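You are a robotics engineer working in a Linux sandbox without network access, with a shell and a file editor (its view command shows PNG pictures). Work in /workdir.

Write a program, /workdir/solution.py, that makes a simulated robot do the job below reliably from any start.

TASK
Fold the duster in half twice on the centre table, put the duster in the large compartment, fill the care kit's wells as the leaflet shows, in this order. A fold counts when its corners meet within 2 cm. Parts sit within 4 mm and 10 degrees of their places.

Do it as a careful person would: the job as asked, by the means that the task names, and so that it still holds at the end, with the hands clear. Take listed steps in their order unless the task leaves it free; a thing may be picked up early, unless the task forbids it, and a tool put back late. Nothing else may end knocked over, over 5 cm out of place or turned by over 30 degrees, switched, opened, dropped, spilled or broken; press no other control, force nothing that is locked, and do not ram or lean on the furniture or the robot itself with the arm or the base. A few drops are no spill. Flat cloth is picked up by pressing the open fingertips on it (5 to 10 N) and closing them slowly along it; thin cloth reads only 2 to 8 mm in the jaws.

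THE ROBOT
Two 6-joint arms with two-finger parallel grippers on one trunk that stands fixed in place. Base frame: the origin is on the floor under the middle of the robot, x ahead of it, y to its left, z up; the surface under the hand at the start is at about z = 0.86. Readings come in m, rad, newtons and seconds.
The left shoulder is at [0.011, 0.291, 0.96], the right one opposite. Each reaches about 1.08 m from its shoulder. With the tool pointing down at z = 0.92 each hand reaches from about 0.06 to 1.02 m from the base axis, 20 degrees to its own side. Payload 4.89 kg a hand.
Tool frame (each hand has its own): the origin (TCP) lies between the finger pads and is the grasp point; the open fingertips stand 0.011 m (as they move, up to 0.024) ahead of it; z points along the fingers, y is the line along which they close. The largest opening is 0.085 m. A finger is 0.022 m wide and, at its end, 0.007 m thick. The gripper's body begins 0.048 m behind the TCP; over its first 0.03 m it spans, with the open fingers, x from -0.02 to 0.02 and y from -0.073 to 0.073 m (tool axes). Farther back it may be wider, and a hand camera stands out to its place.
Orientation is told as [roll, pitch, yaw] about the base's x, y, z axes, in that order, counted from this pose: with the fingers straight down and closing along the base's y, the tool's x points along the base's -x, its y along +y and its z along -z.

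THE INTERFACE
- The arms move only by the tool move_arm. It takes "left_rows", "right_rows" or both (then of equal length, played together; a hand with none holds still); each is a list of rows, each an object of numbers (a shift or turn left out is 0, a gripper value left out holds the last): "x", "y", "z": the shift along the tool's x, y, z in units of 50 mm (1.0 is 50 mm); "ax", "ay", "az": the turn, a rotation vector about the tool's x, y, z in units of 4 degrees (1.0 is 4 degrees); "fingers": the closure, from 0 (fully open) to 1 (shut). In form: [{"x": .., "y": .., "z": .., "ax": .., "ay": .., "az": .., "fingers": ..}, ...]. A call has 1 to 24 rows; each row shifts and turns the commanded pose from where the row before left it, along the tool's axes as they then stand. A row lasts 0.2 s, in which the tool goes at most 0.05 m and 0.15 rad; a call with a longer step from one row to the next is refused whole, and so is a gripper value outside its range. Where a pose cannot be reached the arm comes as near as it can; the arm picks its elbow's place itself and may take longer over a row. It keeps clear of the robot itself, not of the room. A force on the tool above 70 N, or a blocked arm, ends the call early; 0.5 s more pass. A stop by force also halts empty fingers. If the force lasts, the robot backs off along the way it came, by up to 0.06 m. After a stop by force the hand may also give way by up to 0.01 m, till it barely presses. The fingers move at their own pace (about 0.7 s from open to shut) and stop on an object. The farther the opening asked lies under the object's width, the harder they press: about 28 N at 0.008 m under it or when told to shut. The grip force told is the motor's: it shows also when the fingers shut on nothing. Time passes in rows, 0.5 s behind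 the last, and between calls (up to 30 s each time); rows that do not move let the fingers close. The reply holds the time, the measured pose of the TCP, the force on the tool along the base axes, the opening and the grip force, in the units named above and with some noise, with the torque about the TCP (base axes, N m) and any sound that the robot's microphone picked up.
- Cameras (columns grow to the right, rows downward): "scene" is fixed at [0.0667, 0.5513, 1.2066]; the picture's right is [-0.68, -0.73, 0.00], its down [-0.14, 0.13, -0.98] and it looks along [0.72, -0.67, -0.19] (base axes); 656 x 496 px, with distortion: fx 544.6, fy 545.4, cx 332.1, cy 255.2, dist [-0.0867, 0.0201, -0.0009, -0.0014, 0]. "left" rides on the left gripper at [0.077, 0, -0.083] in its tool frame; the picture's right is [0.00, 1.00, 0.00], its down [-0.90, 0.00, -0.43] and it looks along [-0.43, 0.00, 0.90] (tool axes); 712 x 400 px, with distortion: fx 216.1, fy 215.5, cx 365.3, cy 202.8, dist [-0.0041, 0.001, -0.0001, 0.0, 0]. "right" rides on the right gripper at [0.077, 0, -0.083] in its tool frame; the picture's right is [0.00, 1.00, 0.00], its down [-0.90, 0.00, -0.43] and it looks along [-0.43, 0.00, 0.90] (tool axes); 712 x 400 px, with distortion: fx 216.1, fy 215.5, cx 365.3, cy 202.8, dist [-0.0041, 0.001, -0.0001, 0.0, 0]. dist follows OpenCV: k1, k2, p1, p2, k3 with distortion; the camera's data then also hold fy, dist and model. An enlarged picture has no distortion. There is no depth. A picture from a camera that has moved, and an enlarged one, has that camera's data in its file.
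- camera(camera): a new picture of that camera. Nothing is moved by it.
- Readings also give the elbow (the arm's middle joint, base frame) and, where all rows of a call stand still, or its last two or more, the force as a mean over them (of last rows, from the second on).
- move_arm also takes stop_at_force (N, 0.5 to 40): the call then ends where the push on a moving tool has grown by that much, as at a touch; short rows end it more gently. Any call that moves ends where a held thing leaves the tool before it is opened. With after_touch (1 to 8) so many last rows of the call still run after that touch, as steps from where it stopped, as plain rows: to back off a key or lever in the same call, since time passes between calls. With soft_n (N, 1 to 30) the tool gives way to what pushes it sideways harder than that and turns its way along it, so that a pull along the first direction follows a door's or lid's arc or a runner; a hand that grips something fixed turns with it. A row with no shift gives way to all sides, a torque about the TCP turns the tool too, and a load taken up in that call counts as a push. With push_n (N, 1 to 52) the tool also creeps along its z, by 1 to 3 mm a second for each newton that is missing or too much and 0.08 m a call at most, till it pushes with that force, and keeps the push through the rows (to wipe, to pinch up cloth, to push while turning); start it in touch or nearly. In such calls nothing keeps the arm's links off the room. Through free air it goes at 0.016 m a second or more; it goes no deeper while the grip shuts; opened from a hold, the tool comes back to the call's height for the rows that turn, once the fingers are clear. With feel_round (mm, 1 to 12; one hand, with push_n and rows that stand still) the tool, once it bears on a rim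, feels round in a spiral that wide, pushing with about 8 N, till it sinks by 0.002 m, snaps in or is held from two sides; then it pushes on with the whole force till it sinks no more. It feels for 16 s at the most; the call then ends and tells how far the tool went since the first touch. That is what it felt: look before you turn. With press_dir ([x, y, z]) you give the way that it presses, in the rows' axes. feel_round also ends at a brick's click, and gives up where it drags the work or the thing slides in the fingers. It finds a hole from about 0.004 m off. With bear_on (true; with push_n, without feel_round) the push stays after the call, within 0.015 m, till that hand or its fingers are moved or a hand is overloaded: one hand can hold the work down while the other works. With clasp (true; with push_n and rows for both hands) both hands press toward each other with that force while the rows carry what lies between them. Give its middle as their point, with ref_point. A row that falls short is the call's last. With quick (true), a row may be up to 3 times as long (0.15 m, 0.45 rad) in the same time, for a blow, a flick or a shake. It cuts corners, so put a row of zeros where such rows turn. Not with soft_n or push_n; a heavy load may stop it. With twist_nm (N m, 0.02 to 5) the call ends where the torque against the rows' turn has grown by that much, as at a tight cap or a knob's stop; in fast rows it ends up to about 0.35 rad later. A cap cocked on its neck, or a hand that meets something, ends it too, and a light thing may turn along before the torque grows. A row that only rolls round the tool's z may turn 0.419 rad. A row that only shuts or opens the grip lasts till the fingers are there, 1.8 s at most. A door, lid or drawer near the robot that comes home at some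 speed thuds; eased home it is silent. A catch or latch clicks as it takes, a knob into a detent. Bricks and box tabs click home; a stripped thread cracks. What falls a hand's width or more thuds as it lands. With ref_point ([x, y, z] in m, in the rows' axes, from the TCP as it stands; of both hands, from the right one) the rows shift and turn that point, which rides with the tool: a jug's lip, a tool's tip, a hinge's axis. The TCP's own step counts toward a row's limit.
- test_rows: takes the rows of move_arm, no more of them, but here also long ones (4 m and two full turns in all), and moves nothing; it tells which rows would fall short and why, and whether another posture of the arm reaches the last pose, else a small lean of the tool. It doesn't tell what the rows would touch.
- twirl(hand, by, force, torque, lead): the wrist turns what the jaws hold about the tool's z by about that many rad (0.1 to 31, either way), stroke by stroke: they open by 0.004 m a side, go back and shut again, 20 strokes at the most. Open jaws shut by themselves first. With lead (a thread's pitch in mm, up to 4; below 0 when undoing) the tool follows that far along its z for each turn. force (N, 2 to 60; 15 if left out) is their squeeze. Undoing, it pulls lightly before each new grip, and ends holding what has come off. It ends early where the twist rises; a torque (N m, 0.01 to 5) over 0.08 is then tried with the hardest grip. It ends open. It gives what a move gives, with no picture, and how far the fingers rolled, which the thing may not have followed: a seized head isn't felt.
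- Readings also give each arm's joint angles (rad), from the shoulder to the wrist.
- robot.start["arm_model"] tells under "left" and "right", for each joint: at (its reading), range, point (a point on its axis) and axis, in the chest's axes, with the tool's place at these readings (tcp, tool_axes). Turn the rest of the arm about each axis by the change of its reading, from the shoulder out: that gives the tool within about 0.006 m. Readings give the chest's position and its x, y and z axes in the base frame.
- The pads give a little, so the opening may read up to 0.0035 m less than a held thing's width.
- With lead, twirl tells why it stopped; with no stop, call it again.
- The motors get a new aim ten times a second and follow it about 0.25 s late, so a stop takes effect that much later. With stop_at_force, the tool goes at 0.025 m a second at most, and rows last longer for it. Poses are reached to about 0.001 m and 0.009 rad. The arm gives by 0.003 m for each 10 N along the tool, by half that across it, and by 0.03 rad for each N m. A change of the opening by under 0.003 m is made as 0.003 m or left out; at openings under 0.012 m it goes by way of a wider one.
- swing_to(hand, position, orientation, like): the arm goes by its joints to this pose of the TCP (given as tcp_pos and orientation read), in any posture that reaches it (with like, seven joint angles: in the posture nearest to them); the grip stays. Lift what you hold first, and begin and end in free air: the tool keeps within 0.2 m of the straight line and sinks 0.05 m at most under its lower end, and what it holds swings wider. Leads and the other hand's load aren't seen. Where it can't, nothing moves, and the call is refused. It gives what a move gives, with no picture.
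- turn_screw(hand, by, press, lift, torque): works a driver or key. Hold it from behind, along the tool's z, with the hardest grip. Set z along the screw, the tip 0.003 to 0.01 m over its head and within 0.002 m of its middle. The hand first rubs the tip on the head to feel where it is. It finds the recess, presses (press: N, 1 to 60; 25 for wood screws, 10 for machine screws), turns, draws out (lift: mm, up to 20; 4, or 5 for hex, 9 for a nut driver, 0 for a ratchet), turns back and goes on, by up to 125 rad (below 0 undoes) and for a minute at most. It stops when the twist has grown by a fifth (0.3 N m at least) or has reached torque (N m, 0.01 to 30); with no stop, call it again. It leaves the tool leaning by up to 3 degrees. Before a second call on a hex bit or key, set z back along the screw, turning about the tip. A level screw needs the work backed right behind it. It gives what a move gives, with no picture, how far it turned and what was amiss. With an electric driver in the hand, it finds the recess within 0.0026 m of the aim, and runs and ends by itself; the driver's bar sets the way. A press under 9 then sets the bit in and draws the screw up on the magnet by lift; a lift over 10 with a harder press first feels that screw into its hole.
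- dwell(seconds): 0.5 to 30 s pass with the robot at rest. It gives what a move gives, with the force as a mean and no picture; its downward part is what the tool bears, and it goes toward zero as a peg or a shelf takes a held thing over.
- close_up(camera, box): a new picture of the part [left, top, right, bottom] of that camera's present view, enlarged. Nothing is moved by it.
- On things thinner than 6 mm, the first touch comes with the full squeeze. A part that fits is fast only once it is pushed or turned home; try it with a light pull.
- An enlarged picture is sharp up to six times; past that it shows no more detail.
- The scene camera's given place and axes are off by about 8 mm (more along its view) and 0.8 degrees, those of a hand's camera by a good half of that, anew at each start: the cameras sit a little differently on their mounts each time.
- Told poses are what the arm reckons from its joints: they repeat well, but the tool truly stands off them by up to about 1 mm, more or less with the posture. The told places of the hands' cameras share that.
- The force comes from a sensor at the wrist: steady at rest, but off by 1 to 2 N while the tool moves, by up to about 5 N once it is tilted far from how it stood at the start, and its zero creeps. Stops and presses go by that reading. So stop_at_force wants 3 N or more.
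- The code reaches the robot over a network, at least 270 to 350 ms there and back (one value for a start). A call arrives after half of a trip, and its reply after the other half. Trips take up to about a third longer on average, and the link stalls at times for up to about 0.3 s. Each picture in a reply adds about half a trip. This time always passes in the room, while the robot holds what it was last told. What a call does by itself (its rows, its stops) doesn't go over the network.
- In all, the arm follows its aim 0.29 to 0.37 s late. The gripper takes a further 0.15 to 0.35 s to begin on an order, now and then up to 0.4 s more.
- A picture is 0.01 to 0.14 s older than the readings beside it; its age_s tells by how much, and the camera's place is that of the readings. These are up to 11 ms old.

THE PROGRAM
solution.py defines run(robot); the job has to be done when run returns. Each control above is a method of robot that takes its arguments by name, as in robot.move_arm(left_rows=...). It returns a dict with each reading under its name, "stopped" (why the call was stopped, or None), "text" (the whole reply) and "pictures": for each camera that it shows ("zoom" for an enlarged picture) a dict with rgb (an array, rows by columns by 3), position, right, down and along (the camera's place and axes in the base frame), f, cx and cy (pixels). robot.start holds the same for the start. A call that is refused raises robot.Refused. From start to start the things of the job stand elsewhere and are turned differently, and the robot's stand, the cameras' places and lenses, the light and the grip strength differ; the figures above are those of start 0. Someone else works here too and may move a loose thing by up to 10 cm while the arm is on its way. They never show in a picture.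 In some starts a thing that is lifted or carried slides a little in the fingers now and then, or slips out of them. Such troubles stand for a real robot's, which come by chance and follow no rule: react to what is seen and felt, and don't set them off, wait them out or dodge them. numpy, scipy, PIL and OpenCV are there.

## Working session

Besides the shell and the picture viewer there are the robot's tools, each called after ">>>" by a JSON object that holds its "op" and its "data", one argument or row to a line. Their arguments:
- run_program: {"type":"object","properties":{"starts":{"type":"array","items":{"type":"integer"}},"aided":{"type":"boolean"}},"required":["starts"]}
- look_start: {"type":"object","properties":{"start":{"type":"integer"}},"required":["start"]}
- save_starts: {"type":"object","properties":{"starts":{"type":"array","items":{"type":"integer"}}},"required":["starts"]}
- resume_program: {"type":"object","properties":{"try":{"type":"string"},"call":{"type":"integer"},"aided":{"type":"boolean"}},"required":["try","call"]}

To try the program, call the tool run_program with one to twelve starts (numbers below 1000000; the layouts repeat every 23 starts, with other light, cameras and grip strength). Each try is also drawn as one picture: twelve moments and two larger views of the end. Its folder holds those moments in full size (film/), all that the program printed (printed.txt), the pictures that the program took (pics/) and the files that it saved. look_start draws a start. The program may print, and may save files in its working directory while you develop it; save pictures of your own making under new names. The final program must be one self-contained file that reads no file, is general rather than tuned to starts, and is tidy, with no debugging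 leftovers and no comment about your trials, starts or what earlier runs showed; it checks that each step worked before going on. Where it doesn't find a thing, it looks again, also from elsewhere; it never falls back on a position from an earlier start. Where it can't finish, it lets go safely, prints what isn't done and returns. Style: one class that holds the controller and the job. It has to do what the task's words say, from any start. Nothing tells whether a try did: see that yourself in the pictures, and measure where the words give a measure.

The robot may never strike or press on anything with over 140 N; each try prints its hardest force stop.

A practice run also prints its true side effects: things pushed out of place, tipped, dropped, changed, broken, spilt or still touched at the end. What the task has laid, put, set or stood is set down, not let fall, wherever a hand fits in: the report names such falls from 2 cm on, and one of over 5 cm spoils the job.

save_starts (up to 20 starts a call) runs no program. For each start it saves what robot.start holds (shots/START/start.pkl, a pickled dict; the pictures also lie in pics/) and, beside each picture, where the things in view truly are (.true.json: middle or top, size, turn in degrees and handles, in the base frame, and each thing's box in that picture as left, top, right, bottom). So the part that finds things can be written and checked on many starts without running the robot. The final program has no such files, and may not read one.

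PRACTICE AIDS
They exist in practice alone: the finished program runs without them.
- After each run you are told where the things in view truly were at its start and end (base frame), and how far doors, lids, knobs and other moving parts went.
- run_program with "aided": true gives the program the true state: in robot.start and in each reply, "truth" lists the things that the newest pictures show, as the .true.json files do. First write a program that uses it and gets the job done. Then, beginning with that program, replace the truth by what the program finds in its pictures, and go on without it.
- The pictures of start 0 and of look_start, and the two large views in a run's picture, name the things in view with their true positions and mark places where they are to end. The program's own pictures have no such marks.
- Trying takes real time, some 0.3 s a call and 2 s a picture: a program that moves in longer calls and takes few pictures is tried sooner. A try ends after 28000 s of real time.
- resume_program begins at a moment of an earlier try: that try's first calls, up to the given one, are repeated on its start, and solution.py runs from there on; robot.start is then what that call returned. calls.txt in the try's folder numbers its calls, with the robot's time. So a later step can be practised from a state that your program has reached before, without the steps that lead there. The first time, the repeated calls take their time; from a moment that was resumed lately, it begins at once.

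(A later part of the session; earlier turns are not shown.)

```bash
cd /workdir; cat src/00_head.py src/10_util.py src/dbg.py e8.py mk.sh
```

```text
"""Fold the duster twice, stow it in the care kit and fill the kit's wells."""
import itertools

import cv2
import numpy as np
from scipy import ndimage
from scipy.optimize import least_squares
from scipy.spatial.transform import Rotation

HANDS = ("right", "left")
UP = np.array([0.0, 0.0, 1.0])
TOOL_DOWN = np.diag([-1.0, 1.0, -1.0])
CORNERS = np.array(list(itertools.product((-1.0, 1.0), repeat=3)))

# Arms and grippers (m).
SIDE = {"right": 1.0, "left": -1.0}
SHOULDER = {"right": np.array([0.06, -0.42, 0.96]), "left": np.array([0.06, 0.42, 0.96])}
UPPER_ARM, FOREARM, WRIST_ASIDE, WRIST_LINK, WRIST_TO_TCP = 0.425, 0.392, 0.134, 0.1, 0.242
STRETCH = 0.803
FULL_OPENING = 0.085
CAMERA_MOUNT = np.array([0.077, 0.0, -0.083])
CAMERA_AXES = np.array([[0.0, -0.903, -0.43], [1.0, 0.0, 0.0], [0.0, -0.43, 0.903]])
CLEAR_SIGHT = np.array([-0.15, 0.0, 0.989])

# Heights (m), and rectangles (near, far, right, left) measured from the middle of the case.
TABLE, BOARD, CASE_FLOOR, PLATE, RIM = 0.86, 0.87, 0.875, 0.89, 0.896
BOARD_SIZE = np.array([0.296, 0.444])
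CASE_AREA = (-0.105, 0.105, -0.165, 0.165)
PLATE_AREA = (-0.1, 0.1, -0.16, -0.048)
COMPARTMENT_AREA = (-0.1, 0.1, -0.042, 0.16)
UNSEEN = np.array([1.0, 0.0, TABLE]), np.eye(3), np.array([0.5, 1.0, 0.11])

# The leaflet's parts in its order: the well's place in the case, the cylinders (radius, from, to, colour)
# that make up the part, and whether a lid's seam marks its top.
PARTS = {
    "fret oil": {"well": (0.072, -0.132), "seam": False,
                 "shape": [(0.013, 0.0, 0.054, "yellow"), (0.0088, 0.064, 0.082, "black")]},
    "polish": {"well": (0.072, -0.076), "seam": False,
               "shape": [(0.017, 0.0, 0.07, "blue"), (0.0088, 0.08, 0.1, "black")]},
    "slide": {"well": (0.024, -0.132), "seam": False, "shape": [(0.012, 0.0, 0.058, "brass")]},
    "brush": {"well": (0.024, -0.076), "seam": False,
              "shape": [(0.0105, 0.0, 0.046, "green"), (0.0111, 0.046, 0.071, "black")]},
    "lube stick": {"well": (-0.024, -0.132), "seam": True, "shape": [(0.009, 0.0, 0.046, "black")]},
    "pin tube": {"well": (-0.024, -0.076), "seam": True, "shape": [(0.011, 0.0, 0.05, "purple")]},
    "wax pot": {"well": (-0.072, -0.132), "seam": True, "shape": [(0.015, 0.0, 0.036, "white")]},
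    "pick tin": {"well": (-0.072, -0.076), "seam": True, "shape": [(0.018, 0.0, 0.034, "red")]},
}
WELL_PLAY = 0.0008
SEAM = 0.8
SURE = 0.45
TAKING_ROOM, LEAVING_ROOM = 0.014, 0.007

# Ranges of hue (degrees), saturation and brightness, with the grey board as white, and the step in tone
# to be expected at a thing's edge; the most telling colours first.
COLOURS = {
    "blue": ((200, 245), (0.25, 2), (0.1, 9), 0.35),
    "purple": ((255, 305), (0.2, 2), (0.1, 9), 0.35),
    "red": ((-15, 13), (0.35, 2), (0.2, 9), 0.35),
    "green": ((75, 165), (0.15, 2), (0.1, 9), 0.35),
    "yellow": ((40, 66), (0.42, 2), (0.4, 9), 0.3),
    "brass": ((29, 54), (0.52, 2), (-1, 9), 0.35),
    "black": ((-99, 999), (-1, 0.42), (-1, 0.7), 0.7),
    "white": ((-99, 999), (-1, 0.22), (0.8, 9), 0.2),
}


class Trouble(Exception):
    """A step did not work out."""


def vec(*numbers):
    return np.array(numbers, float)


def unit(v):
    return v / np.maximum(np.linalg.norm(v, axis=-1, keepdims=True), 1e-12)


def heading(angle):
    return vec(np.cos(angle), np.sin(angle), 0.0)


def at_height(point, z):
    return vec(point[0], point[1], z)


def turn(rotation_vector):
    return Rotation.from_rotvec(rotation_vector).as_matrix()


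def tool_axes(pointing, closing):
    """The tool's axes, as columns, for a pointing and a closing direction."""
    z = unit(pointing)
    y = unit(closing - np.sum(closing * z, -1, keepdims=True) * z)
    return np.stack([np.cross(y, z), y, z], -1)


def tip_ahead(opening):
    """How far the fingertips stand ahead of the TCP."""
    return np.interp(opening, [0.0, 0.021, 0.042, 0.064, 0.085], [0.024, 0.0235, 0.0215, 0.0175, 0.011])


def project(view, points):
    """Pixels at which a view shows points of the base frame."""
    local = (points - view["position"]) @ view["axes"]
    depth = np.maximum(local[..., 2], 1e-3)
    x, y = local[..., 0] / depth, local[..., 1] / depth
    k1, k2, p1, p2, k3 = view["dist"]
    r2 = np.minimum(x * x + y * y, 5.0)
    gain = 1 + r2 * (k1 + r2 * (k2 + r2 * k3))
    u = x * gain + 2 * p1 * x * y + p2 * (r2 + 2 * x * x)
    v = y * gain + 2 * p2 * x * y + p1 * (r2 + 2 * y * y)
    return np.stack([u, v], -1) * view["focal"] + view["centre"]


def sample(image, pixels):
    """Bilinear values of an image at a two-dimensional array of pixels."""
    pixels = np.clip(pixels, -10, 4000).astype(np.float32)
    return cv2.remap(image, pixels, None, cv2.INTER_LINEAR, borderMode=cv2.BORDER_CONSTANT)



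def inside(points, area, margin=0.0):
    near, far, right, left = area
    return ((points[..., 0] > near - margin) & (points[..., 0] < far + margin)
            & (points[..., 1] > right - margin) & (points[..., 1] < left + margin))


def widened(area, by, aside=None):
    aside = by if aside is None else aside
    return area[0] - by, area[1] + by, area[2] - aside, area[3] + aside


def grid(area, step, z):
    near, far, right, left = area
    x, y = np.meshgrid(np.arange(near, far, step), np.arange(right, left, step), indexing="ij")
    return np.stack([x, y, np.full_like(x, z)], -1)


def pixels_per_metre(view, point):
    return view["focal"][0] / np.maximum((point - view["position"]) @ view["axes"][:, 2], 0.03)


def likeness(view, colour):
    """How well each pixel fits a colour, from 0 to 1."""
    if colour not in view["likeness"]:
        fit = 1.0
        for channel, (low, high), softness in zip(cv2.split(view["hsv"]), COLOURS[colour][:3], (8, 0.12, 0.25)):
            fit = fit * np.clip(0.5 + np.minimum(channel - low, high - channel) / softness, 0, 1)
        view["likeness"][colour] = fit.astype(np.float32)
    return view["likeness"][colour]


def outline(view, foot, axis, cylinder, count=8, head=None):
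    """For arrays of cylinders: points on the outline, their pixels, outward normals and shares of its length.

    What a head (a second cylinder, further up the axis) covers or joins has no share.
    """
    radius, low, high = cylinder[:3]
    eye = view["position"] - foot
    along = np.sum(eye * axis, -1, keepdims=True)
    near = unit(eye - along * axis + 1e-9)
    grazing = np.arccos(np.minimum(radius / np.maximum(np.sum(eye * near, -1, keepdims=True), 1e-9), 1))
    arc, line = np.linspace(-1, 1, 2 * count, endpoint=False), np.linspace(0, 1, count, endpoint=False)
    angle = np.concatenate([np.where(along > high, np.pi + arc * (np.pi - grazing), -arc * grazing), 0 * line - grazing,
                            np.where(along < low, np.pi - arc * (np.pi - grazing), arc * grazing), 0 * line + grazing], -1)
    height = np.concatenate([0 * arc + high, high + line * (low - high), 0 * arc + low, low + line * (high - low)])
    points = (foot[:, None] + height[:, None] * axis[:, None] + radius * np.cos(angle)[..., None] * near[:, None]
              + radius * np.sin(angle)[..., None] * np.cross(axis, near)[:, None])
    pixels = project(view, points)
    tangent = np.roll(pixels[:, ::2], -1, 1) - pixels[:, ::2]
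    points, pixels = points[:, 1::2], pixels[:, 1::2]
    normal = tangent[..., ::-1] * vec(1, -1)
    normal *= np.sign(np.sum(normal * (pixels - pixels.mean(1, keepdims=True)), (1, 2)))[:, None, None]
    length = np.linalg.norm(normal, axis=-1) * ((grazing > 0) | (angle[:, 1::2] != 0))
    share = length / np.maximum(length.sum(1, keepdims=True), 1e-9)
    if head is not None:
        height = height[1::2]
        share = share * ((height < high) | (along > high + np.sum(eye * near, -1, keepdims=True)))
        for level in np.linspace(head[1], head[2], 3):
            sight = points + ((level - height) / np.maximum(along - height, 1e-3))[..., None] * (view["position"] - points)
            share = share * (np.linalg.norm(sight - (foot + level * axis)[:, None], axis=-1) > head[0] + 0.0005)
    return points, pixels, unit(normal), share


def nearest_edges(image, pixels, normals, reach, tint=None, depth=0.0):
    """The strongest edge along each normal, near ones preferred: its pixel and its steepness.

    Without a tint the image has to brighten there; with one, edges with that tint a depth inside, and not outside, are preferred.
    """
    steps = np.arange(-np.ceil(reach) - 1, np.ceil(reach) + 1.1, 0.5)
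    line = pixels[:, None] + steps[:, None] * normals[:, None]
    slope = 2 * np.gradient(sample(image, line), axis=1)
    appeal = 1 / (1 + (steps / reach) ** 2)
    if tint is not None:
        slope = np.linalg.norm(slope, axis=-1)
        within, without = (sample(tint, line + side * depth * normals[:, None]) for side in (-1, 1))
        appeal = appeal * (0.3 + within) * (1.3 - without)
    peak = (slope[:, 1:-1] >= slope[:, :-2]) & (slope[:, 1:-1] > slope[:, 2:])
    best = 1 + np.argmax(peak * (np.sqrt(np.maximum(slope, 0)) * appeal)[:, 1:-1], 1)
    before, at, after = (slope[np.arange(len(best)), best + k] for k in (-1, 0, 1))
    offset = steps[best] + np.clip(0.25 * (before - after) / np.minimum(before - 2 * at + after, -1e-9), -0.5, 0.5)
    return pixels + offset[:, None] * normals, at * peak.any(1) * (np.abs(offset) <= reach)

import pickle, time
_log = open('log.txt', 'w');_job=[]
def log(*a):
    _log.write('%4.0f '%(_job[0].state['time_s'] if _job else 0)+' '.join(str(np.round(x, 4 if np.abs(x).max()<1.5 else 1).tolist()) if isinstance(x, (np.ndarray, np.floating, float)) else str(x) for x in a) + '\n'); _log.flush()
def thing(s, name):
    for t in s.state.get('truth', []):
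        if t['name'] == name: s.__dict__.setdefault('_seen', {})[name] = t
    return s.__dict__.get('_seen', {}).get(name)
TN=dict(zip(PARTS,['fret oil bottle','polish bottle','guitar slide','dusting brush','lube stick','bridge pin tube','wax pot','pick tin']))
def _err(s,name,part):
    t=[t for t in s.state.get('truth', []) if t['name']==TN[name]]
    if not t:return 'err ?'
    return 'err %s tilt %s/%.0f'%(np.round((part['foot']+part['axis']*s.length(name)/2-t[0]['centre'])*1000,1).tolist(),t[0]['tilt'],np.degrees(np.arccos(np.clip(part['axis'][2],-1,1))))
CareKitJob.err=_err
_init=CareKitJob.__init__
def _i(s,r):_init(s,r);_job.append(s)
CareKitJob.__init__=_i

def guarded(f):
    def run(robot):
        import traceback
        try:f(robot)
        except Exception:log(traceback.format_exc())
    return run
@guarded
def run(robot):
    s=CareKitJob(robot);t0=time.time()
    s.rest('left');s.find_case();log('case',s.case,np.array(s.board),s.mount['right'],s.white['right'])
    s.survey()
    for n,p in s.parts.items():log(n,p['mark'],s.err(n,p))
    s.fill_wells();s.rest('right');log('done',s.seated,time.time()-t0)
#!/bin/bash
cat "$@" > /workdir/solution.py
```

```bash
cd /workdir; cat src/20_motion.py
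```

```text
class CareKitJob:
    """The controller and the job."""

    def __init__(self, robot):
        self.robot = robot
        self.state = dict(robot.start)
        self.aim = {hand: self.pose(hand) for hand in HANDS}
        self.mount = {hand: np.zeros(6) for hand in HANDS}
        self.fixtures = {"table": (vec(1.0, 0.0, TABLE - 0.5), np.eye(3), vec(0.6, 2.0, 0.5))}
        self.white = {hand: None for hand in HANDS}
        self.case = None
        self.board = None
        self.seated = set()
        self.grip = None
        self.parts = {}
        self.load = {hand: None for hand in HANDS}

    # ---- readings and plain motion ----

    def call(self, control, **arguments):
        reply = getattr(self.robot, control)(**arguments)
        self.state.update(reply)
        return reply

    def pose(self, hand):
        axes = Rotation.from_euler("xyz", self.state[hand + "_orientation"]).as_matrix() @ TOOL_DOWN
        return vec(*self.state[hand + "_tcp_pos"]), axes

    def width(self, hand):
        return self.state[hand + "_grip_width"]

    def play(self, paths, opening=None, **options):
        """Runs paths of equal length (hand: positions, axes); returns why they stopped, if they did."""
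        rows = {}
        for hand, (points, axes) in paths.items():
            before = np.concatenate([[self.aim[hand][1]], axes[:-1]])
            steps = np.diff(points, axis=0, prepend=[self.aim[hand][0]])
            shifts = np.einsum("nij,ni->nj", before, steps) / 0.05
            turns = Rotation.from_matrix(before.transpose(0, 2, 1) @ axes).as_rotvec(degrees=True) / 4
            rows[hand] = [dict(zip(("x", "y", "z", "ax", "ay", "az"), map(float, row)))
                          for row in np.hstack([shifts, turns])]
            if opening is not None:
                for row, value in zip(rows[hand], np.broadcast_to(opening, len(points))):
                    row["fingers"] = float(np.clip(1 - value / FULL_OPENING, 0, 1))
        stop = None
        for first in range(0, len(points), 24):
            reply = self.call("move_arm", **{hand + "_rows": rows[hand][first:first + 24] for hand in rows}, **options)
            stop = reply["stopped"] or ("out of reach" if "out of reach" in reply["text"] else None)
            if stop:
                break
        for hand, (points, axes) in paths.items():
            measured = self.pose(hand)
            strayed = np.linalg.norm(measured[0] - points[-1]) > 0.0025 or np.abs(measured[1] - axes[-1]).max() > 0.03
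            self.aim[hand] = measured if stop or strayed else (points[-1], axes[-1])
        return stop

    def trace(self, ways, step=0.045, swing=0.13):
        """Row poses from the present aims through waypoints (each hand: pose), clear of the wrist's end stops."""
        now = {hand: self.aim[hand] for hand in ways[0]}
        pieces = {hand: [] for hand in now}
        for way in ways:
            ends, count = {}, 1
            for hand, (point, axes) in way.items():
                both = np.array([now[hand][0], point]), np.array([now[hand][1], axes])
                roll = self.skeleton(hand, *both)["roll"]
                ends[hand] = both[0], both[1][:, :, 2], roll
                angle = max(Rotation.from_matrix(both[1][0].T @ axes).magnitude(), abs(roll[1] - roll[0]))
                count = max(count, int(np.ceil(max(np.linalg.norm(point - both[0][0]) / step, angle / swing) - 1e-6)))
            while True:
                share = np.linspace(0, 1, count + 1)[:, None]
                piece = {hand: self.rolled(hand, *(e[0] + share * (e[1] - e[0]) for e in ends[hand])) for hand in way}
                fastest = max(Rotation.from_matrix(axes[:-1].transpose(0, 2, 1) @ axes[1:]).magnitude().max()
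                              for _, axes in piece.values())
                if fastest < 0.147 or count > 200:
                    break
                count += 1
            for hand, (points, axes) in piece.items():
                pieces[hand].append((points[1:], axes[1:]))
            now = way
        return {hand: tuple(np.concatenate(column) for column in zip(*pieces[hand])) for hand in pieces}

    def move(self, ways, step=0.045, opening=None, **options):
        return self.play(self.trace(ways, step), opening, **options)

    def shift(self, hands, by, **options):
        return self.move([{hand: (self.aim[hand][0] + by, self.aim[hand][1]) for hand in hands}], **options)

    def stay(self, hands, rows, opening=None, **options):
        return self.play({hand: tuple(np.repeat([a], rows, 0) for a in self.aim[hand]) for hand in hands},
                         opening, **options)

    # ---- arm model and clearances ----

    @staticmethod
    def skeleton(hand, points, axes):
        """The arm's joints, its stretch and the wrist's roll for arrays of tool poses."""
        pointing = axes[..., 2]
        wrist = points - WRIST_TO_TCP * pointing
        out = wrist - SHOULDER[hand]
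        aside = np.arcsin(WRIST_ASIDE / np.maximum(np.hypot(out[:, 0], out[:, 1]), 0.2))
        azimuth = np.arctan2(out[:, 1], out[:, 0]) - SIDE[hand] * aside
        ahead = np.stack([np.cos(azimuth), np.sin(azimuth), 0 * azimuth], -1)
        across = np.cross(UP, ahead)
        link = unit(np.cross(pointing, across))
        knuckle = wrist - WRIST_LINK * link
        root = knuckle - SIDE[hand] * WRIST_ASIDE * across
        span = root - SHOULDER[hand]
        stretch = np.linalg.norm(span, axis=-1)
        along = (stretch ** 2 + UPPER_ARM ** 2 - FOREARM ** 2) / (2 * stretch)
        rise = np.sqrt(np.maximum(UPPER_ARM ** 2 - along ** 2, 0))
        elbow = SHOULDER[hand] + along[:, None] * unit(span) + rise[:, None] * np.cross(unit(span), across)
        side = np.cross(pointing, link)
        roll = np.arctan2(-np.sum(axes[..., 0] * side, -1), -np.sum(axes[..., 0] * link, -1))
        return {"wrist": wrist, "link": link, "side": side, "knuckle": knuckle, "root": root, "elbow": elbow,
                "stretch": stretch, "roll": roll, "skew": np.abs(np.sum(pointing * across, -1))}

    def rolled(self, hand, points, pointing, roll):
        """Tool poses from positions, pointing directions and the wrist's roll."""
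        pointing = unit(pointing)
        arm = self.skeleton(hand, points, np.stack([pointing] * 3, -1))
        x = -np.cos(roll) * arm["link"] - np.sin(roll) * arm["side"]
        return points, np.stack([x, np.cross(pointing, x), pointing], -1)

    def reachable(self, hand, points, axes, stretch=STRETCH):
        arm = self.skeleton(hand, points, axes)
        return ((arm["stretch"] < stretch) & (arm["stretch"] > 0.2) & (np.abs(arm["roll"]) < 2.95)
                & (arm["skew"] < 0.9) & (arm["link"][:, 2] > -0.9))

    @staticmethod
    def finger_balls(opening):
        """Balls (x, y, z, radius in the tool frame) that outline the two fingers' ends."""
        half, tip = opening / 2, tip_ahead(opening)
        outline = [(0.0, 0.0), (0.007, 0.0), (0.0125, 0.007), (0.0125, 0.022), (0.0125, 0.036), (0.0, 0.012), (0.0, 0.025)]
        return np.array([(x, s * (half + y), tip - back, 0.0)
                         for s in (-1, 1) for y, back in outline for x in (-0.011, 0.0, 0.011)])

    @staticmethod
    def hand_balls(opening):
        """Balls that outline the linkage, the gripper's body and the camera."""
        half, tip = opening / 2, tip_ahead(opening)
        bend = 0.05 + 0.08 * opening
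        links = [(x, s * y, z, 0.011) for s in (-1, 1) for x in (-0.008, 0.008) for y, z in (
            (half + 0.004, tip - 0.046), (half + 0.022, tip - 0.051), ((half + 0.022 + bend) / 2, tip - 0.07),
            (bend + 0.002, tip - 0.09))]
        body = [(0, -0.012, -0.066, 0.02), (0, 0.012, -0.066, 0.02), (0, -0.024, -0.087, 0.02), (0, 0.024, -0.087, 0.02),
                (-0.04, 0, -0.096, 0.021), (0.081, -0.008, -0.099, 0.022), (0.081, 0.008, -0.099, 0.022),
                (0.055, 0, -0.113, 0.012)]
        return np.array(links + body + [(0, 0, z, 0.043) for z in np.arange(-0.118, -0.28, -0.035)])

    def balls(self, hand, points, axes, opening, fingers=True):
        """Centres (pose, ball, 3) and radii of the balls that cover hand, load, wrist and forearm."""
        local = [self.hand_balls(opening)]
        if fingers:
            local.append(self.finger_balls(opening))
            if self.load[hand] is not None:
                local.append(self.load[hand])
        local = np.vstack(local)
        arm = self.skeleton(hand, points, axes)
        bones = [(arm["wrist"], arm["knuckle"], (-0.2, 0.35, 0.7, 1.0)), (arm["knuckle"], arm["root"], (0.33, 0.66, 1.0, 1.2)),
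                 (arm["root"], arm["elbow"], np.arange(0.12, 1.0, 0.12))]
        joints = np.stack([a + share * (b - a) for a, b, shares in bones for share in shares], 1)
        centres = np.concatenate([points[:, None] + local[:, :3] @ axes.transpose(0, 2, 1), joints], 1)
        return centres, np.concatenate([local[:, 3], np.full(joints.shape[1], 0.046)])

    def distance(self, points, skip=()):
        """Signed distance of points from the known fixtures and parts."""
        nearest = np.full(points.shape[:-1], np.inf)
        for name, (centre, axes, half) in self.fixtures.items():
            if name not in skip:
                beyond = np.abs((points - centre) @ axes) - half
                nearest = np.minimum(nearest, np.linalg.norm(np.maximum(beyond, 0), axis=-1) + np.minimum(beyond.max(-1), 0))
        for name, part in self.parts.items():
            if name not in skip:
                nearest = np.minimum(nearest, self.part_distance(name, part, points))
        return nearest

    def part_distance(self, name, part, points):
        along = (points - part["foot"]) @ part["axis"]
        radial = np.sqrt(np.maximum(np.sum((points - part["foot"]) ** 2, -1) - along ** 2, 0))
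        nearest = np.inf
        for radius, low, high, _ in PARTS[name]["shape"]:
            a, b = radial - radius, np.maximum(low - along, along - high)
            nearest = np.minimum(nearest, np.hypot(np.maximum(a, 0), np.maximum(b, 0)) + np.minimum(np.maximum(a, b), 0))
        return nearest

    def clearance(self, hand, points, axes, opening, skip=(), fingers=True):
        centres, radii = self.balls(hand, points, axes, opening, fingers)
        return (self.distance(centres, skip) - radii).min(-1)

    def arms_apart(self, right, left, opening=0.04):
        """The gap between the two arms for pairs of poses."""
        (a, ra), (b, rb) = (self.balls(hand, *poses, opening, fingers=False) for hand, poses in zip(HANDS, (right, left)))
        squares = np.sum(a * a, -1)[:, :, None] + np.sum(b * b, -1)[:, None] - 2 * a @ b.transpose(0, 2, 1)
        return (np.sqrt(np.maximum(squares, 0)) - ra[:, None] - rb).min((1, 2))

    def apart_from_other(self, hand, points, axes):
        poses = {other: tuple(a[None] for a in self.aim[other]) for other in HANDS}
        poses[hand] = points, axes
        return self.arms_apart(poses["right"], poses["left"], FULL_OPENING)

    # ---- planned motion ----

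    @staticmethod
    def leanings(axes, most=1.0):
        """The given tool axes leant in all directions, least lean first, and the angles of lean."""
        vectors = np.array([np.zeros(3)] + [angle * heading(direction) for angle in np.arange(0.1, most + 0.01, 0.1)
                                            for direction in np.arange(12) * np.pi / 6])
        return turn(vectors) @ axes, np.linalg.norm(vectors, axis=1)

    def within_reach(self, hand, point, axes):
        """The pose at a point with the least lean from the given axes that the arm reaches."""
        leant, _ = self.leanings(axes)
        good = self.reachable(hand, np.broadcast_to(point, (len(leant), 3)), leant, STRETCH - 0.004)
        return point, leant[np.argmax(good)]

    def travel(self, goals, opening=None, skip=(), margin=0.012, step=0.045):
        """Takes one or both hands to poses on the lowest way that is clear of everything."""
        size = {hand: max(self.width(hand), opening or 0.0) for hand in goals}
        best = None
        for height, back in [(0, 0)] + list(itertools.product((*np.arange(0.93, 1.05, 0.015), 1.08, 1.13, 1.19), (0.0, 0.1))):
            def over(hand, pose):
                home = unit(at_height(SHOULDER[hand] - pose[0], 0))
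                return self.within_reach(hand, at_height(pose[0] + back * home, max(pose[0][2], height)), pose[1])
            ways = [{hand: over(hand, poses[hand]) for hand in goals} for poses in (self.aim, goals)] if height else []
            fine = self.trace(ways + [goals], 0.012, 0.06)
            score = np.inf
            for hand, path in fine.items():
                gaps = self.clearance(hand, *path, size[hand], skip)
                travelled = np.cumsum(np.linalg.norm(np.diff(path[0], axis=0, prepend=path[0][:1]), axis=1))
                wanted = np.minimum(gaps[0] + 0.1 * travelled, gaps[-1] + 0.1 * (travelled[-1] - travelled)) - 0.002
                score = min(score, (gaps - np.minimum(wanted, margin)).min())
                if not self.reachable(hand, *path, STRETCH + 0.01).all():
                    score = min(score, -0.05)
            apart = (self.arms_apart(fine["right"], fine["left"]) if len(goals) == 2
                     else self.apart_from_other(hand, *fine[hand]))
            score = min(score, apart.min() - min(0.01, apart[0], apart[-1]))
            if best is None or score > best[0]:
                best = score, ways
            if score >= 0:
                break
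        if best[0] < 0.004 - margin:
            raise Trouble("no clear way for the arm")
        stop = self.move(best[1] + [goals], step, opening)
        if stop:
            raise Trouble("the arm was stopped: " + stop)

    def rest_pose(self, hand):
        return vec(0.45, -SIDE[hand] * 0.36, 1.17), TOOL_DOWN

    def rest(self, *hands):
        away = {hand: self.rest_pose(hand) for hand in hands
                if np.linalg.norm(self.aim[hand][0] - self.rest_pose(hand)[0]) > 0.02}
        if away:
            self.travel(away)
```

```bash
cd /workdir; cat src/30_camera.py
```

```text
    # ---- cameras ----

    def view_of(self, hand, picture):
        told = np.column_stack([picture["right"], picture["down"], picture["along"]])
        view = {"hand": hand, "rgb": picture["rgb"], "told": (vec(*picture["position"]), told),
                "focal": vec(picture["f"], picture.get("fy", picture["f"])), "centre": vec(picture["cx"], picture["cy"]),
                "dist": picture.get("dist", np.zeros(5)), "tool": self.pose(hand), "opening": self.width(hand)}
        return self.developed(view)

    @staticmethod
    def mounted(view, mount):
        """A view whose told camera pose is corrected by a shift and a turn in the camera's own axes."""
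        position, axes = view["told"]
        return {**view, "position": position + axes @ mount[:3], "axes": axes @ turn(mount[3:])}

    def developed(self, view):
        """Adds the corrected pose, balanced colours and the mask of what the fingers leave free."""
        view = self.mounted(view, self.mount[view["hand"]])
        white = self.white[view["hand"]]
        colours = cv2.GaussianBlur((view["rgb"] / (170.0 if white is None else white)).astype(np.float32), (0, 0), 0.8)
        hsv = cv2.cvtColor(colours, cv2.COLOR_RGB2HSV)
        hsv[..., 0] = (hsv[..., 0] + 30) % 360 - 30
        free = np.ones(colours.shape[:2], np.float32)
        point, axes = view["tool"]
        tips, links = self.finger_balls(view["opening"]), self.hand_balls(view["opening"])[:16]
        cloud = np.vstack([(balls[:, None, :3] + (balls[:, None, 3:] + 0.002) * CORNERS).reshape(-1, 3) for balls in (tips, links)])
        for side in (-1, 1):
            self.blank(free, view, point + cloud[side * cloud[:, 1] > 0] @ axes.T)
        return {**view, "colours": colours, "tones": np.log(colours + 0.25), "hsv": hsv, "free": free, "likeness": {}}

    @staticmethod
    def blank(mask, view, cloud):
        cv2.fillConvexPoly(mask, cv2.convexHull(np.clip(project(view, cloud), -5000, 5000).astype(np.int32)), 0)

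    def picture(self, hand):
        return self.view_of(hand, self.call("camera", camera=hand)["pictures"][hand])

    def close_up(self, hand, points):
        """An enlarged view of the space that the given points span."""
        lens = self.robot.start["pictures"][hand]
        point, axes = self.pose(hand)
        now = self.mounted({"told": (point + axes @ CAMERA_MOUNT, axes @ CAMERA_AXES), "focal": lens["f"],
                            "centre": vec(lens["cx"], lens["cy"]), "dist": np.zeros(5)}, self.mount[hand])
        pixels = project(now, np.reshape(points, (-1, 3)))
        size = vec(*lens["rgb"].shape[1::-1])
        half = np.minimum(np.maximum(np.ptp(pixels, axis=0) / 2, size / 12), size / 2)
        middle = np.clip((pixels.min(0) + pixels.max(0)) / 2, half, size - half)
        box = [int(round(edge)) for edge in (*(middle - half), *(middle + half))]
        return self.view_of(hand, self.call("close_up", camera=hand, box=box)["pictures"]["zoom"])

    def viewpoint(self, hand, target, distance, axes=TOOL_DOWN):
        """A free pose, leant as little as can be from the given axes, that has the target in clear sight."""
        leant, _ = self.leanings(axes)
        for further in (0.0, 0.04, 0.08, 0.14):
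            points = target - leant @ ((distance + further) * CLEAR_SIGHT + CAMERA_MOUNT)
            good = self.reachable(hand, points, leant, STRETCH - 0.005)
            good &= self.clearance(hand, points, leant, FULL_OPENING) > 0.02
            good &= self.apart_from_other(hand, points, leant) > 0.02
            if good.any():
                return points[np.argmax(good)], leant[np.argmax(good)]
        raise Trouble("no place to look from")

    def look(self, hand, target, distance, extent, axes=TOOL_DOWN):
        """Brings a camera to bear on a box (half sizes: extent) around the target and returns the view."""
        self.travel({hand: self.viewpoint(hand, target, distance, axes)}, FULL_OPENING)
        self.call("dwell", seconds=0.5)
        return self.close_up(hand, target + extent * CORNERS)

    # ---- finding the case ----

    def placed(self, points, case=None):
        """Base-frame places of points given from the middle of the case."""
        x, y, angle = self.case if case is None else case
        return vec(x, y, 0) + points @ turn(angle * UP).T

    def in_case_frame(self, points):
        return (points - at_height(self.case, 0)) @ turn(self.case[2] * UP)

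    def well(self, name):
        return self.placed(vec(*PARTS[name]["well"], CASE_FLOOR))

    def spot_case(self, view):
        """The case's place and turn at which its pattern of wells fits a wide view best, and how well it fits."""
        step, area = 0.002, (0.45, 1.2, -0.8, 0.4)
        plan = sample(view["tones"][..., 1], project(view, grid(area, step, PLATE)))
        cells = grid((-0.11, 0.111, -0.11, 0.111), step, 0)
        middle = vec(0, (PLATE_AREA[2] + PLATE_AREA[3]) / 2, 0)
        best = -1.0, None
        for angle in np.radians(np.arange(-40, 41, 4)):
            local = middle + cells @ turn(angle * UP)
            plate = inside(local, PLATE_AREA, -0.002)
            light = np.all([np.linalg.norm(local[..., :2] - part["well"], axis=-1) > part["shape"][0][0] + WELL_PLAY
                            for part in PARTS.values()], 0)
            pattern = ((light - light[plate].mean()) * plate).astype(np.float32)
            weight = (plate / plate.sum()).astype(np.float32)
            spread = cv2.matchTemplate(plan ** 2, weight, cv2.TM_CCORR) - cv2.matchTemplate(plan, weight, cv2.TM_CCORR) ** 2
            fit = cv2.matchTemplate(plan, pattern, cv2.TM_CCORR) / (plate.sum() * pattern[plate].std() * np.sqrt(spread + 0.003))
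            row, column = np.unravel_index(np.argmax(fit), fit.shape)
            if fit[row, column] > best[0]:
                place = vec(area[0] + 0.11 + row * step, area[2] + 0.11 + column * step, 0) - turn(angle * UP) @ middle
                best = fit[row, column], vec(place[0], place[1], angle)
        return best

    def fit_wells(self, views, case, mount=None, reaches=(0.005, 0.002, 0.001), hold_case=False):
        """Fits the case, and a camera's mount if one is given, to the rims of the wells; also tells the share that fits."""
        ring = np.array([heading(angle) for angle in np.arange(24) * np.pi / 12])
        rims = np.vstack([vec(*part["well"], PLATE) + (part["shape"][0][0] + WELL_PLAY) * ring for part in PARTS.values()])
        outward = np.tile(ring, (len(PARTS), 1))
        guess = np.concatenate([case, [] if mount is None else mount])
        doubt = vec(*[1e-5 if hold_case else 0.1] * 3, *[0.015] * 3, *[0.025] * 3)[:len(guess)]

        def shown(view, values, points):
            return project(view if mount is None else self.mounted(view, values[3:]), self.placed(points, values[:3]))

        def misses(values):
            return np.concatenate([np.sum((shown(view, values, rims[good]) - edges[good]) * normals[good], -1)
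                                   for view, edges, normals, good in seen] + [(values - guess) / doubt])

        values, masks = guess, [self.unhidden(view) for view in views]
        for reach in reaches:
            seen, count = [], 0
            for view, mask in zip(views, masks):
                pixels = shown(view, values, rims)
                normals = unit(shown(view, values, rims + 1e-4 * np.cross(outward, UP)) - pixels)[:, ::-1] * vec(-1, 1)
                normals *= np.sign(np.sum(normals * (shown(view, values, rims + 1e-4 * outward) - pixels), -1))[:, None]
                span = max(2.0, reach * pixels_per_metre(view, self.placed(rims.mean(0), values[:3])))
                edges, steepness = nearest_edges(view["tones"][..., 1], pixels, normals, span)
                visible = sample(mask, pixels[None])[0] > 0.99
                seen.append((view, edges, normals, visible & (steepness > 0.015)))
                count += visible.sum()
            values = least_squares(misses, values, loss="cauchy", f_scale=0.7, x_scale=0.001).x
        return values, np.sum(np.abs(misses(values)[:-len(guess)]) < 1.5) / max(count, 20)

    def add_box(self, name, area, top):
        near, far, right, left = area
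        self.fixtures[name] = (self.placed(vec(near + far, right + left, TABLE + top) / 2), turn(self.case[2] * UP),
                               vec(far - near, left - right, top - TABLE) / 2)

    def balance(self, view):
        """Takes the grey board's colour beside the case as that camera's white."""
        local = grid(widened(CASE_AREA, 0.045), 0.004, BOARD)
        pixels = project(view, self.placed(local[~inside(local, CASE_AREA, 0.015) & (local[..., 0] < 0)]))[None]
        self.white[view["hand"]] = np.median(sample(view["rgb"], pixels)[sample(view["free"], pixels) > 0.99], 0)

    def find_board(self, view):
        step = 0.002
        cells = grid(widened(CASE_AREA, 0.2), step, BOARD)
        grey = np.clip(2 - sample(view["hsv"][..., 1], project(view, self.placed(cells))) / 0.07, -1, 1)
        grey[inside(cells, CASE_AREA, 0.02)] = 0
        cover = ndimage.uniform_filter(grey, np.round(BOARD_SIZE / step).astype(int), mode="constant", cval=-1)
        x, y, _ = cells.reshape(-1, 3)[np.argmax(cover + 2 * inside(cells, (0, 0, 0, 0), 0.06))] - step / 2
        self.board = widened((x, x, y, y), *BOARD_SIZE / 2)
        self.add_box("board", self.board, BOARD)

    def find_case(self):
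        """Finds the case and its board, and with its wells finds how the right hand's camera is mounted."""
        self.fixtures["unseen"] = UNSEEN
        for place in ((0.76, -0.2), (0.85, 0.0), (0.8, -0.45)):
            wide = self.look("right", at_height(place, TABLE), 0.45, vec(0.25, 0.5, 0))
            fit, case = self.spot_case(wide)
            if fit > 0.6:
                break
        else:
            raise Trouble("the care kit was not found")
        self.case = self.fit_wells([wide], case)[0]
        plate = self.placed(vec(0, (PLATE_AREA[2] + PLATE_AREA[3]) / 2, PLATE))
        views = [self.look("right", plate, distance, vec(0.11, 0.07, 0), turn(vec(roll, pitch, 0)) @ turn(yaw * UP) @ TOOL_DOWN)
                 for yaw, pitch, roll, distance in ((1.4, 0, 0.3, 0.25), (0.6, 0.35, -0.25, 0.33), (0, -0.35, 0, 0.23),
                                                    (-1.4, 0, -0.3, 0.25), (0, 0.15, 0, 0.23))]
        values, fit = self.fit_wells(views, self.case, np.zeros(6), (0.007, 0.003, 0.001, 0.001))
        if fit < 0.6:
            raise Trouble("the wells could not be measured")
        self.case, self.mount["right"] = values[:3], values[3:]
        self.add_box("case", CASE_AREA, RIM)
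        self.balance(self.developed(wide))
        self.find_board(self.developed(wide))

    def support(self, points, margin=0.0):
        """The height of the surface under points."""
        local = self.in_case_frame(points)
        return np.select([inside(local, PLATE_AREA), inside(local, CASE_AREA), inside(local, self.board, margin)],
                         [PLATE, CASE_FLOOR, BOARD], TABLE)

    # ---- finding the parts ----

    @staticmethod
    def length(name):
        return PARTS[name]["shape"][-1][2]

    def middle(self, name):
        return self.parts[name]["foot"] + self.parts[name]["axis"] * self.length(name) / 2

    def unhidden(self, view, name=None):
        """The mask of the pixels that neither the fingers nor the parts (but for the named one) cover."""
        mask = view["free"].copy()
        for other, part in self.parts.items():
            if other != name:
                self.blank(mask, view, np.vstack([
                    outline(view, part["foot"][None], part["axis"][None], (radius + 0.001, low - 0.001, high + 0.001))[0][0]
                    for radius, low, high, _ in PARTS[other]["shape"]]))
        return mask

    def outlines(self, name, view, foot, axis, count=8):
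        """The colour and the outline of each of a part's cylinders."""
        body, *head = PARTS[name]["shape"]
        if name in self.seated:
            body = body[0], PLATE - CASE_FLOOR, *body[2:]
        return [(body[3], *outline(view, foot, axis, body, count, *head))] + [
            (cylinder[3], *outline(view, foot, axis, cylinder, count)) for cylinder in head]

    def evidence(self, name, views, masks, foot, axis, gap):
        """For arrays of poses: how well the visible outline shows the part's colour against another, and how much is visible."""
        total = seen = 0.0
        for view, mask in zip(views, masks):
            span = (gap * pixels_per_metre(view, foot + axis * self.length(name) / 2))[:, None, None]
            for (colour, _, pixels, normals, share), weight in zip(self.outlines(name, view, foot, axis), (1.0, 0.4)):
                within, without = pixels - span * normals, pixels + span * normals
                step = np.linalg.norm(sample(view["tones"], within) - sample(view["tones"], without), axis=-1)
                share = weight * share * sample(mask, within)
                tint = sample(likeness(view, colour), within)
                total += np.sum(share * tint * np.minimum(step / COLOURS[colour][3], 1), -1)
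                seen += share.sum(-1)
        return total / np.maximum(seen, 0.7), seen

    def fit_part(self, name, views, masks, foot, axis, firm=False):
        """Moves a part's rough pose till its outline lies on edges, and marks the result from 0 to 1.

        Each picture may shift a little, as the arm's readings are not exact. A firm part keeps its lean and height.
        """
        half = self.length(name) / 2
        start = foot + half * axis
        tipping = unit(np.cross(axis, UP)) if abs(axis[2]) < 0.99 else vec(1, 0, 0)
        pivots = np.array([tipping, np.cross(axis, tipping)])
        scales = [pixels_per_metre(view, start) for view in views]
        doubt = vec(0.02, 0.02, 1e-5 if firm else 0.003, 1e-4 if firm else 0.15, 1e-4 if firm and axis[2] > 0.9 else 0.15,
                    *[0.0007] * (2 * len(views)))

        def posed(values):
            shifted = [{**view, "centre": view["centre"] + scale * shift}
                       for view, scale, shift in zip(views, scales, values[5:].reshape(-1, 2))]
            return start + values[:3], turn(values[3:5] @ pivots), shifted

        def gaps(values):
            centre, turned, shifted = posed(values)
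            return np.concatenate([np.sum((project(shifted[index], centre + local @ turned.T) - edges) * normals, -1) / scales[index]
                                   for index, local, edges, normals in seen])

        values = np.zeros(len(doubt))
        for reach in (0.005, 0.003, 0.002, 0.001):
            centre, turned, shifted = posed(values)
            seen, shares, trusts = [], [], []
            for index, (view, mask, scale) in enumerate(zip(shifted, masks, scales)):
                for colour, (points,), (pixels,), (normals,), (share,) in self.outlines(
                        name, view, (centre - half * turned @ axis)[None], (turned @ axis)[None], 16):
                    edges, steepness = nearest_edges(view["tones"], pixels, normals, max(1.5, reach * scale),
                                                     likeness(view, colour), 0.0012 * scale)
                    tint = sample(likeness(view, colour), (edges - 0.0012 * scale * normals)[None])[0]
                    seen.append((index, (points - centre) @ turned, edges, normals))
                    shares.append(share * (sample(mask, pixels[None])[0] > 0.99))
                    trusts.append(np.minimum(steepness / (0.2 * COLOURS[colour][3]), 1) * (0.5 + 0.5 * tint))
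            shares, trusts = np.concatenate(shares), np.concatenate(trusts)
            for _ in range(3):
                now = gaps(values)
                slopes = np.stack([gaps(values + 1e-5 * step) - now for step in np.eye(len(values))], 1) / 1e-5
                weights = shares * trusts / (1 + (now / (0.3 * reach)) ** 2) / 0.0001 ** 2
                values = values - np.linalg.solve(slopes.T * weights @ slopes + np.diag(doubt ** -2),
                                                  slopes.T * weights @ now + values / doubt ** 2)
        centre, turned, shifted = posed(values)
        foot, axis = centre - half * turned @ axis, turned @ axis
        fitting = np.sum(shares * trusts * (np.abs(gaps(values)) < 0.0007)) / max(shares.sum(), 0.7)
        shown = self.evidence(name, shifted, masks, foot[None], axis[None], 0.0013)[0][0]
        return {"foot": foot, "axis": axis, "mark": np.sqrt(shown * fitting), "dbg": (shown, fitting)}

    def search(self, name, views, places):
        """The best pose of a part, standing, leaning or lying, with its middle near any of the given places."""
        radius, _, body, colour = PARTS[name]["shape"][0]
        half = self.length(name) / 2
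        masks = [self.unhidden(view, name) for view in views]
        floor = places + (self.support(places) - places[:, 2])[:, None] * UP
        lures = []
        for view, mask in zip(views, masks):
            busy = np.linalg.norm(cv2.morphologyEx(view["tones"], cv2.MORPH_GRADIENT, np.ones((3, 3))), axis=-1)
            lure = (likeness(view, colour) * mask * (0.1 + np.minimum(2 * busy / COLOURS[colour][3], 1) ** 2)).astype(np.float32)
            size = radius * view["focal"][0] / max(view["position"][2] - PLATE, 0.1)
            lures.append(cv2.GaussianBlur(lure, (0, 0), size) - 0.7 * cv2.GaussianBlur(lure, (0, 0), 2.5 * size))
        sideways = [heading(angle) for angle in np.arange(0, np.pi * len(PARTS[name]["shape"]), np.pi / 10)]
        leaning = [turn(0.38 * heading(angle)) @ UP for angle in np.arange(4) * np.pi / 2] if half < radius else []
        found = []
        for axes, rise in (([UP] + leaning, half), (sideways, radius)):
            middles = floor + rise * UP
            lure = np.max([sample(image, project(view, middles)[:, None])[:, 0] for view, image in zip(views, lures)], 0)
            middles = middles[np.argsort(-lure)[:700]]
            axis = np.repeat(axes, len(middles), 0)
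            foot = np.tile(middles, (len(axes), 1)) - axis * np.where(axis[:, 2:] > 0.5, half, body / 2)
            marks = self.evidence(name, views, masks, foot, axis, 0.0025)[0]
            for _ in range(4):
                best = np.argmax(marks)
                if marks[best] > 0.15:
                    found.append(self.fit_part(name, views, masks, foot[best], axis[best]))
                marks[(np.linalg.norm(foot - foot[best], axis=1) < 0.012) & (axis @ axis[best] > 0.95)] = 0
        self.found = found
        return max(found, key=lambda part: part["mark"], default={"mark": 0.0})

    def top_first(self, name, views, part):
        """Turns a lying part's pose end for end if its seam, or else its place beside the board, says so."""
        foot, axis, length = part["foot"], part["axis"], self.length(name)
        if len(PARTS[name]["shape"]) > 1:
            return part
        vote = 10 * axis[2] if abs(axis[2]) > 0.5 else 0.02 * np.sign(axis @ at_height(foot - self.placed(vec(0, 0, 0)), 0))
        for view in views if PARTS[name]["seam"] and abs(axis[2]) <= 0.5 else ():
            near = unit(np.cross(axis, np.cross(view["position"] - foot, axis)))
            band = PARTS[name]["shape"][0][0] * turn(np.linspace(-0.9, 0.9, 15)[:, None] * axis) @ near
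            for sign, height in ((1, SEAM * length), (-1, (1 - SEAM) * length)):
                pixels = project(view, foot + (height + np.arange(-0.0035, 0.0036, 0.00025))[:, None, None] * axis + band)
                if sample(view["free"], pixels).min() > 0.99:
                    tones = sample(view["tones"], pixels)
                    line = np.median(np.linalg.norm(2 * tones[5:-5] - tones[:-10] - tones[10:], axis=-1), 1)
                    vote += sign * line.max()
        return part if vote > 0 else {**part, "foot": foot + length * axis, "axis": -axis}

    def settled(self, name, views, part):
        """A fitted pose made exact where the part plainly stands or lies on a level surface."""
        radius, _, body, _ = PARTS[name]["shape"][0]
        part = self.top_first(name, views, part)
        foot, axis = part["foot"], part["axis"]
        under = self.support(foot + np.outer([0.005, body - 0.005], axis))
        if axis[2] > np.cos(0.2):
            top = foot + axis * self.length(name)
            foot, axis = at_height(top, self.support(top, radius / 2)), UP
        elif abs(axis[2]) < 0.3 and under[0] == under[1]:
            foot, axis = at_height(foot, under[0] + radius), unit(at_height(axis, 0))
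        else:
            return part
        level = self.fit_part(name, views, [self.unhidden(view, name) for view in views], foot, axis, firm=True)
        return level if level["mark"] > part["mark"] - 0.15 else part

    def survey(self):
        """Looks for all loose parts: in front of the case first, then farther round for those that are missing."""
        wanted = sorted(set(PARTS) - self.seated, key=lambda name: list(COLOURS).index(PARTS[name]["shape"][0][3]))
        near, _, right, left = self.board
        views, found = [], {}
        self.fixtures["unseen"] = UNSEEN
        for x, ys in ((near + 0.05, (right + 0.03, (right + left) / 2, left)), (near + 0.2, (left, 0, right - 0.05)),
                      (near + 0.12, (right - 0.12, -0.1, 0.1, left + 0.15))):
            views += [self.look("right", self.placed(vec(x, y, PLATE)), 0.31, vec(0.12, 0.19, 0)) for y in ys]
            places = self.placed(grid((near - 0.06, x + 0.13, min(ys) - 0.18, max(ys) + 0.16), 0.004, 0).reshape(-1, 3))
            self.parts = {name: self.parts[name] for name in self.seated}
            for name in wanted:
                if found.get(name, {"mark": 0})["mark"] < SURE:
                    found[name] = self.search(name, views, places)
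                if found[name]["mark"] > 0.7 * SURE:
                    self.parts[name] = self.settled(name, views, found[name])
            if min(found[name]["mark"] for name in wanted) >= SURE:
                break
        del self.fixtures["unseen"]
```

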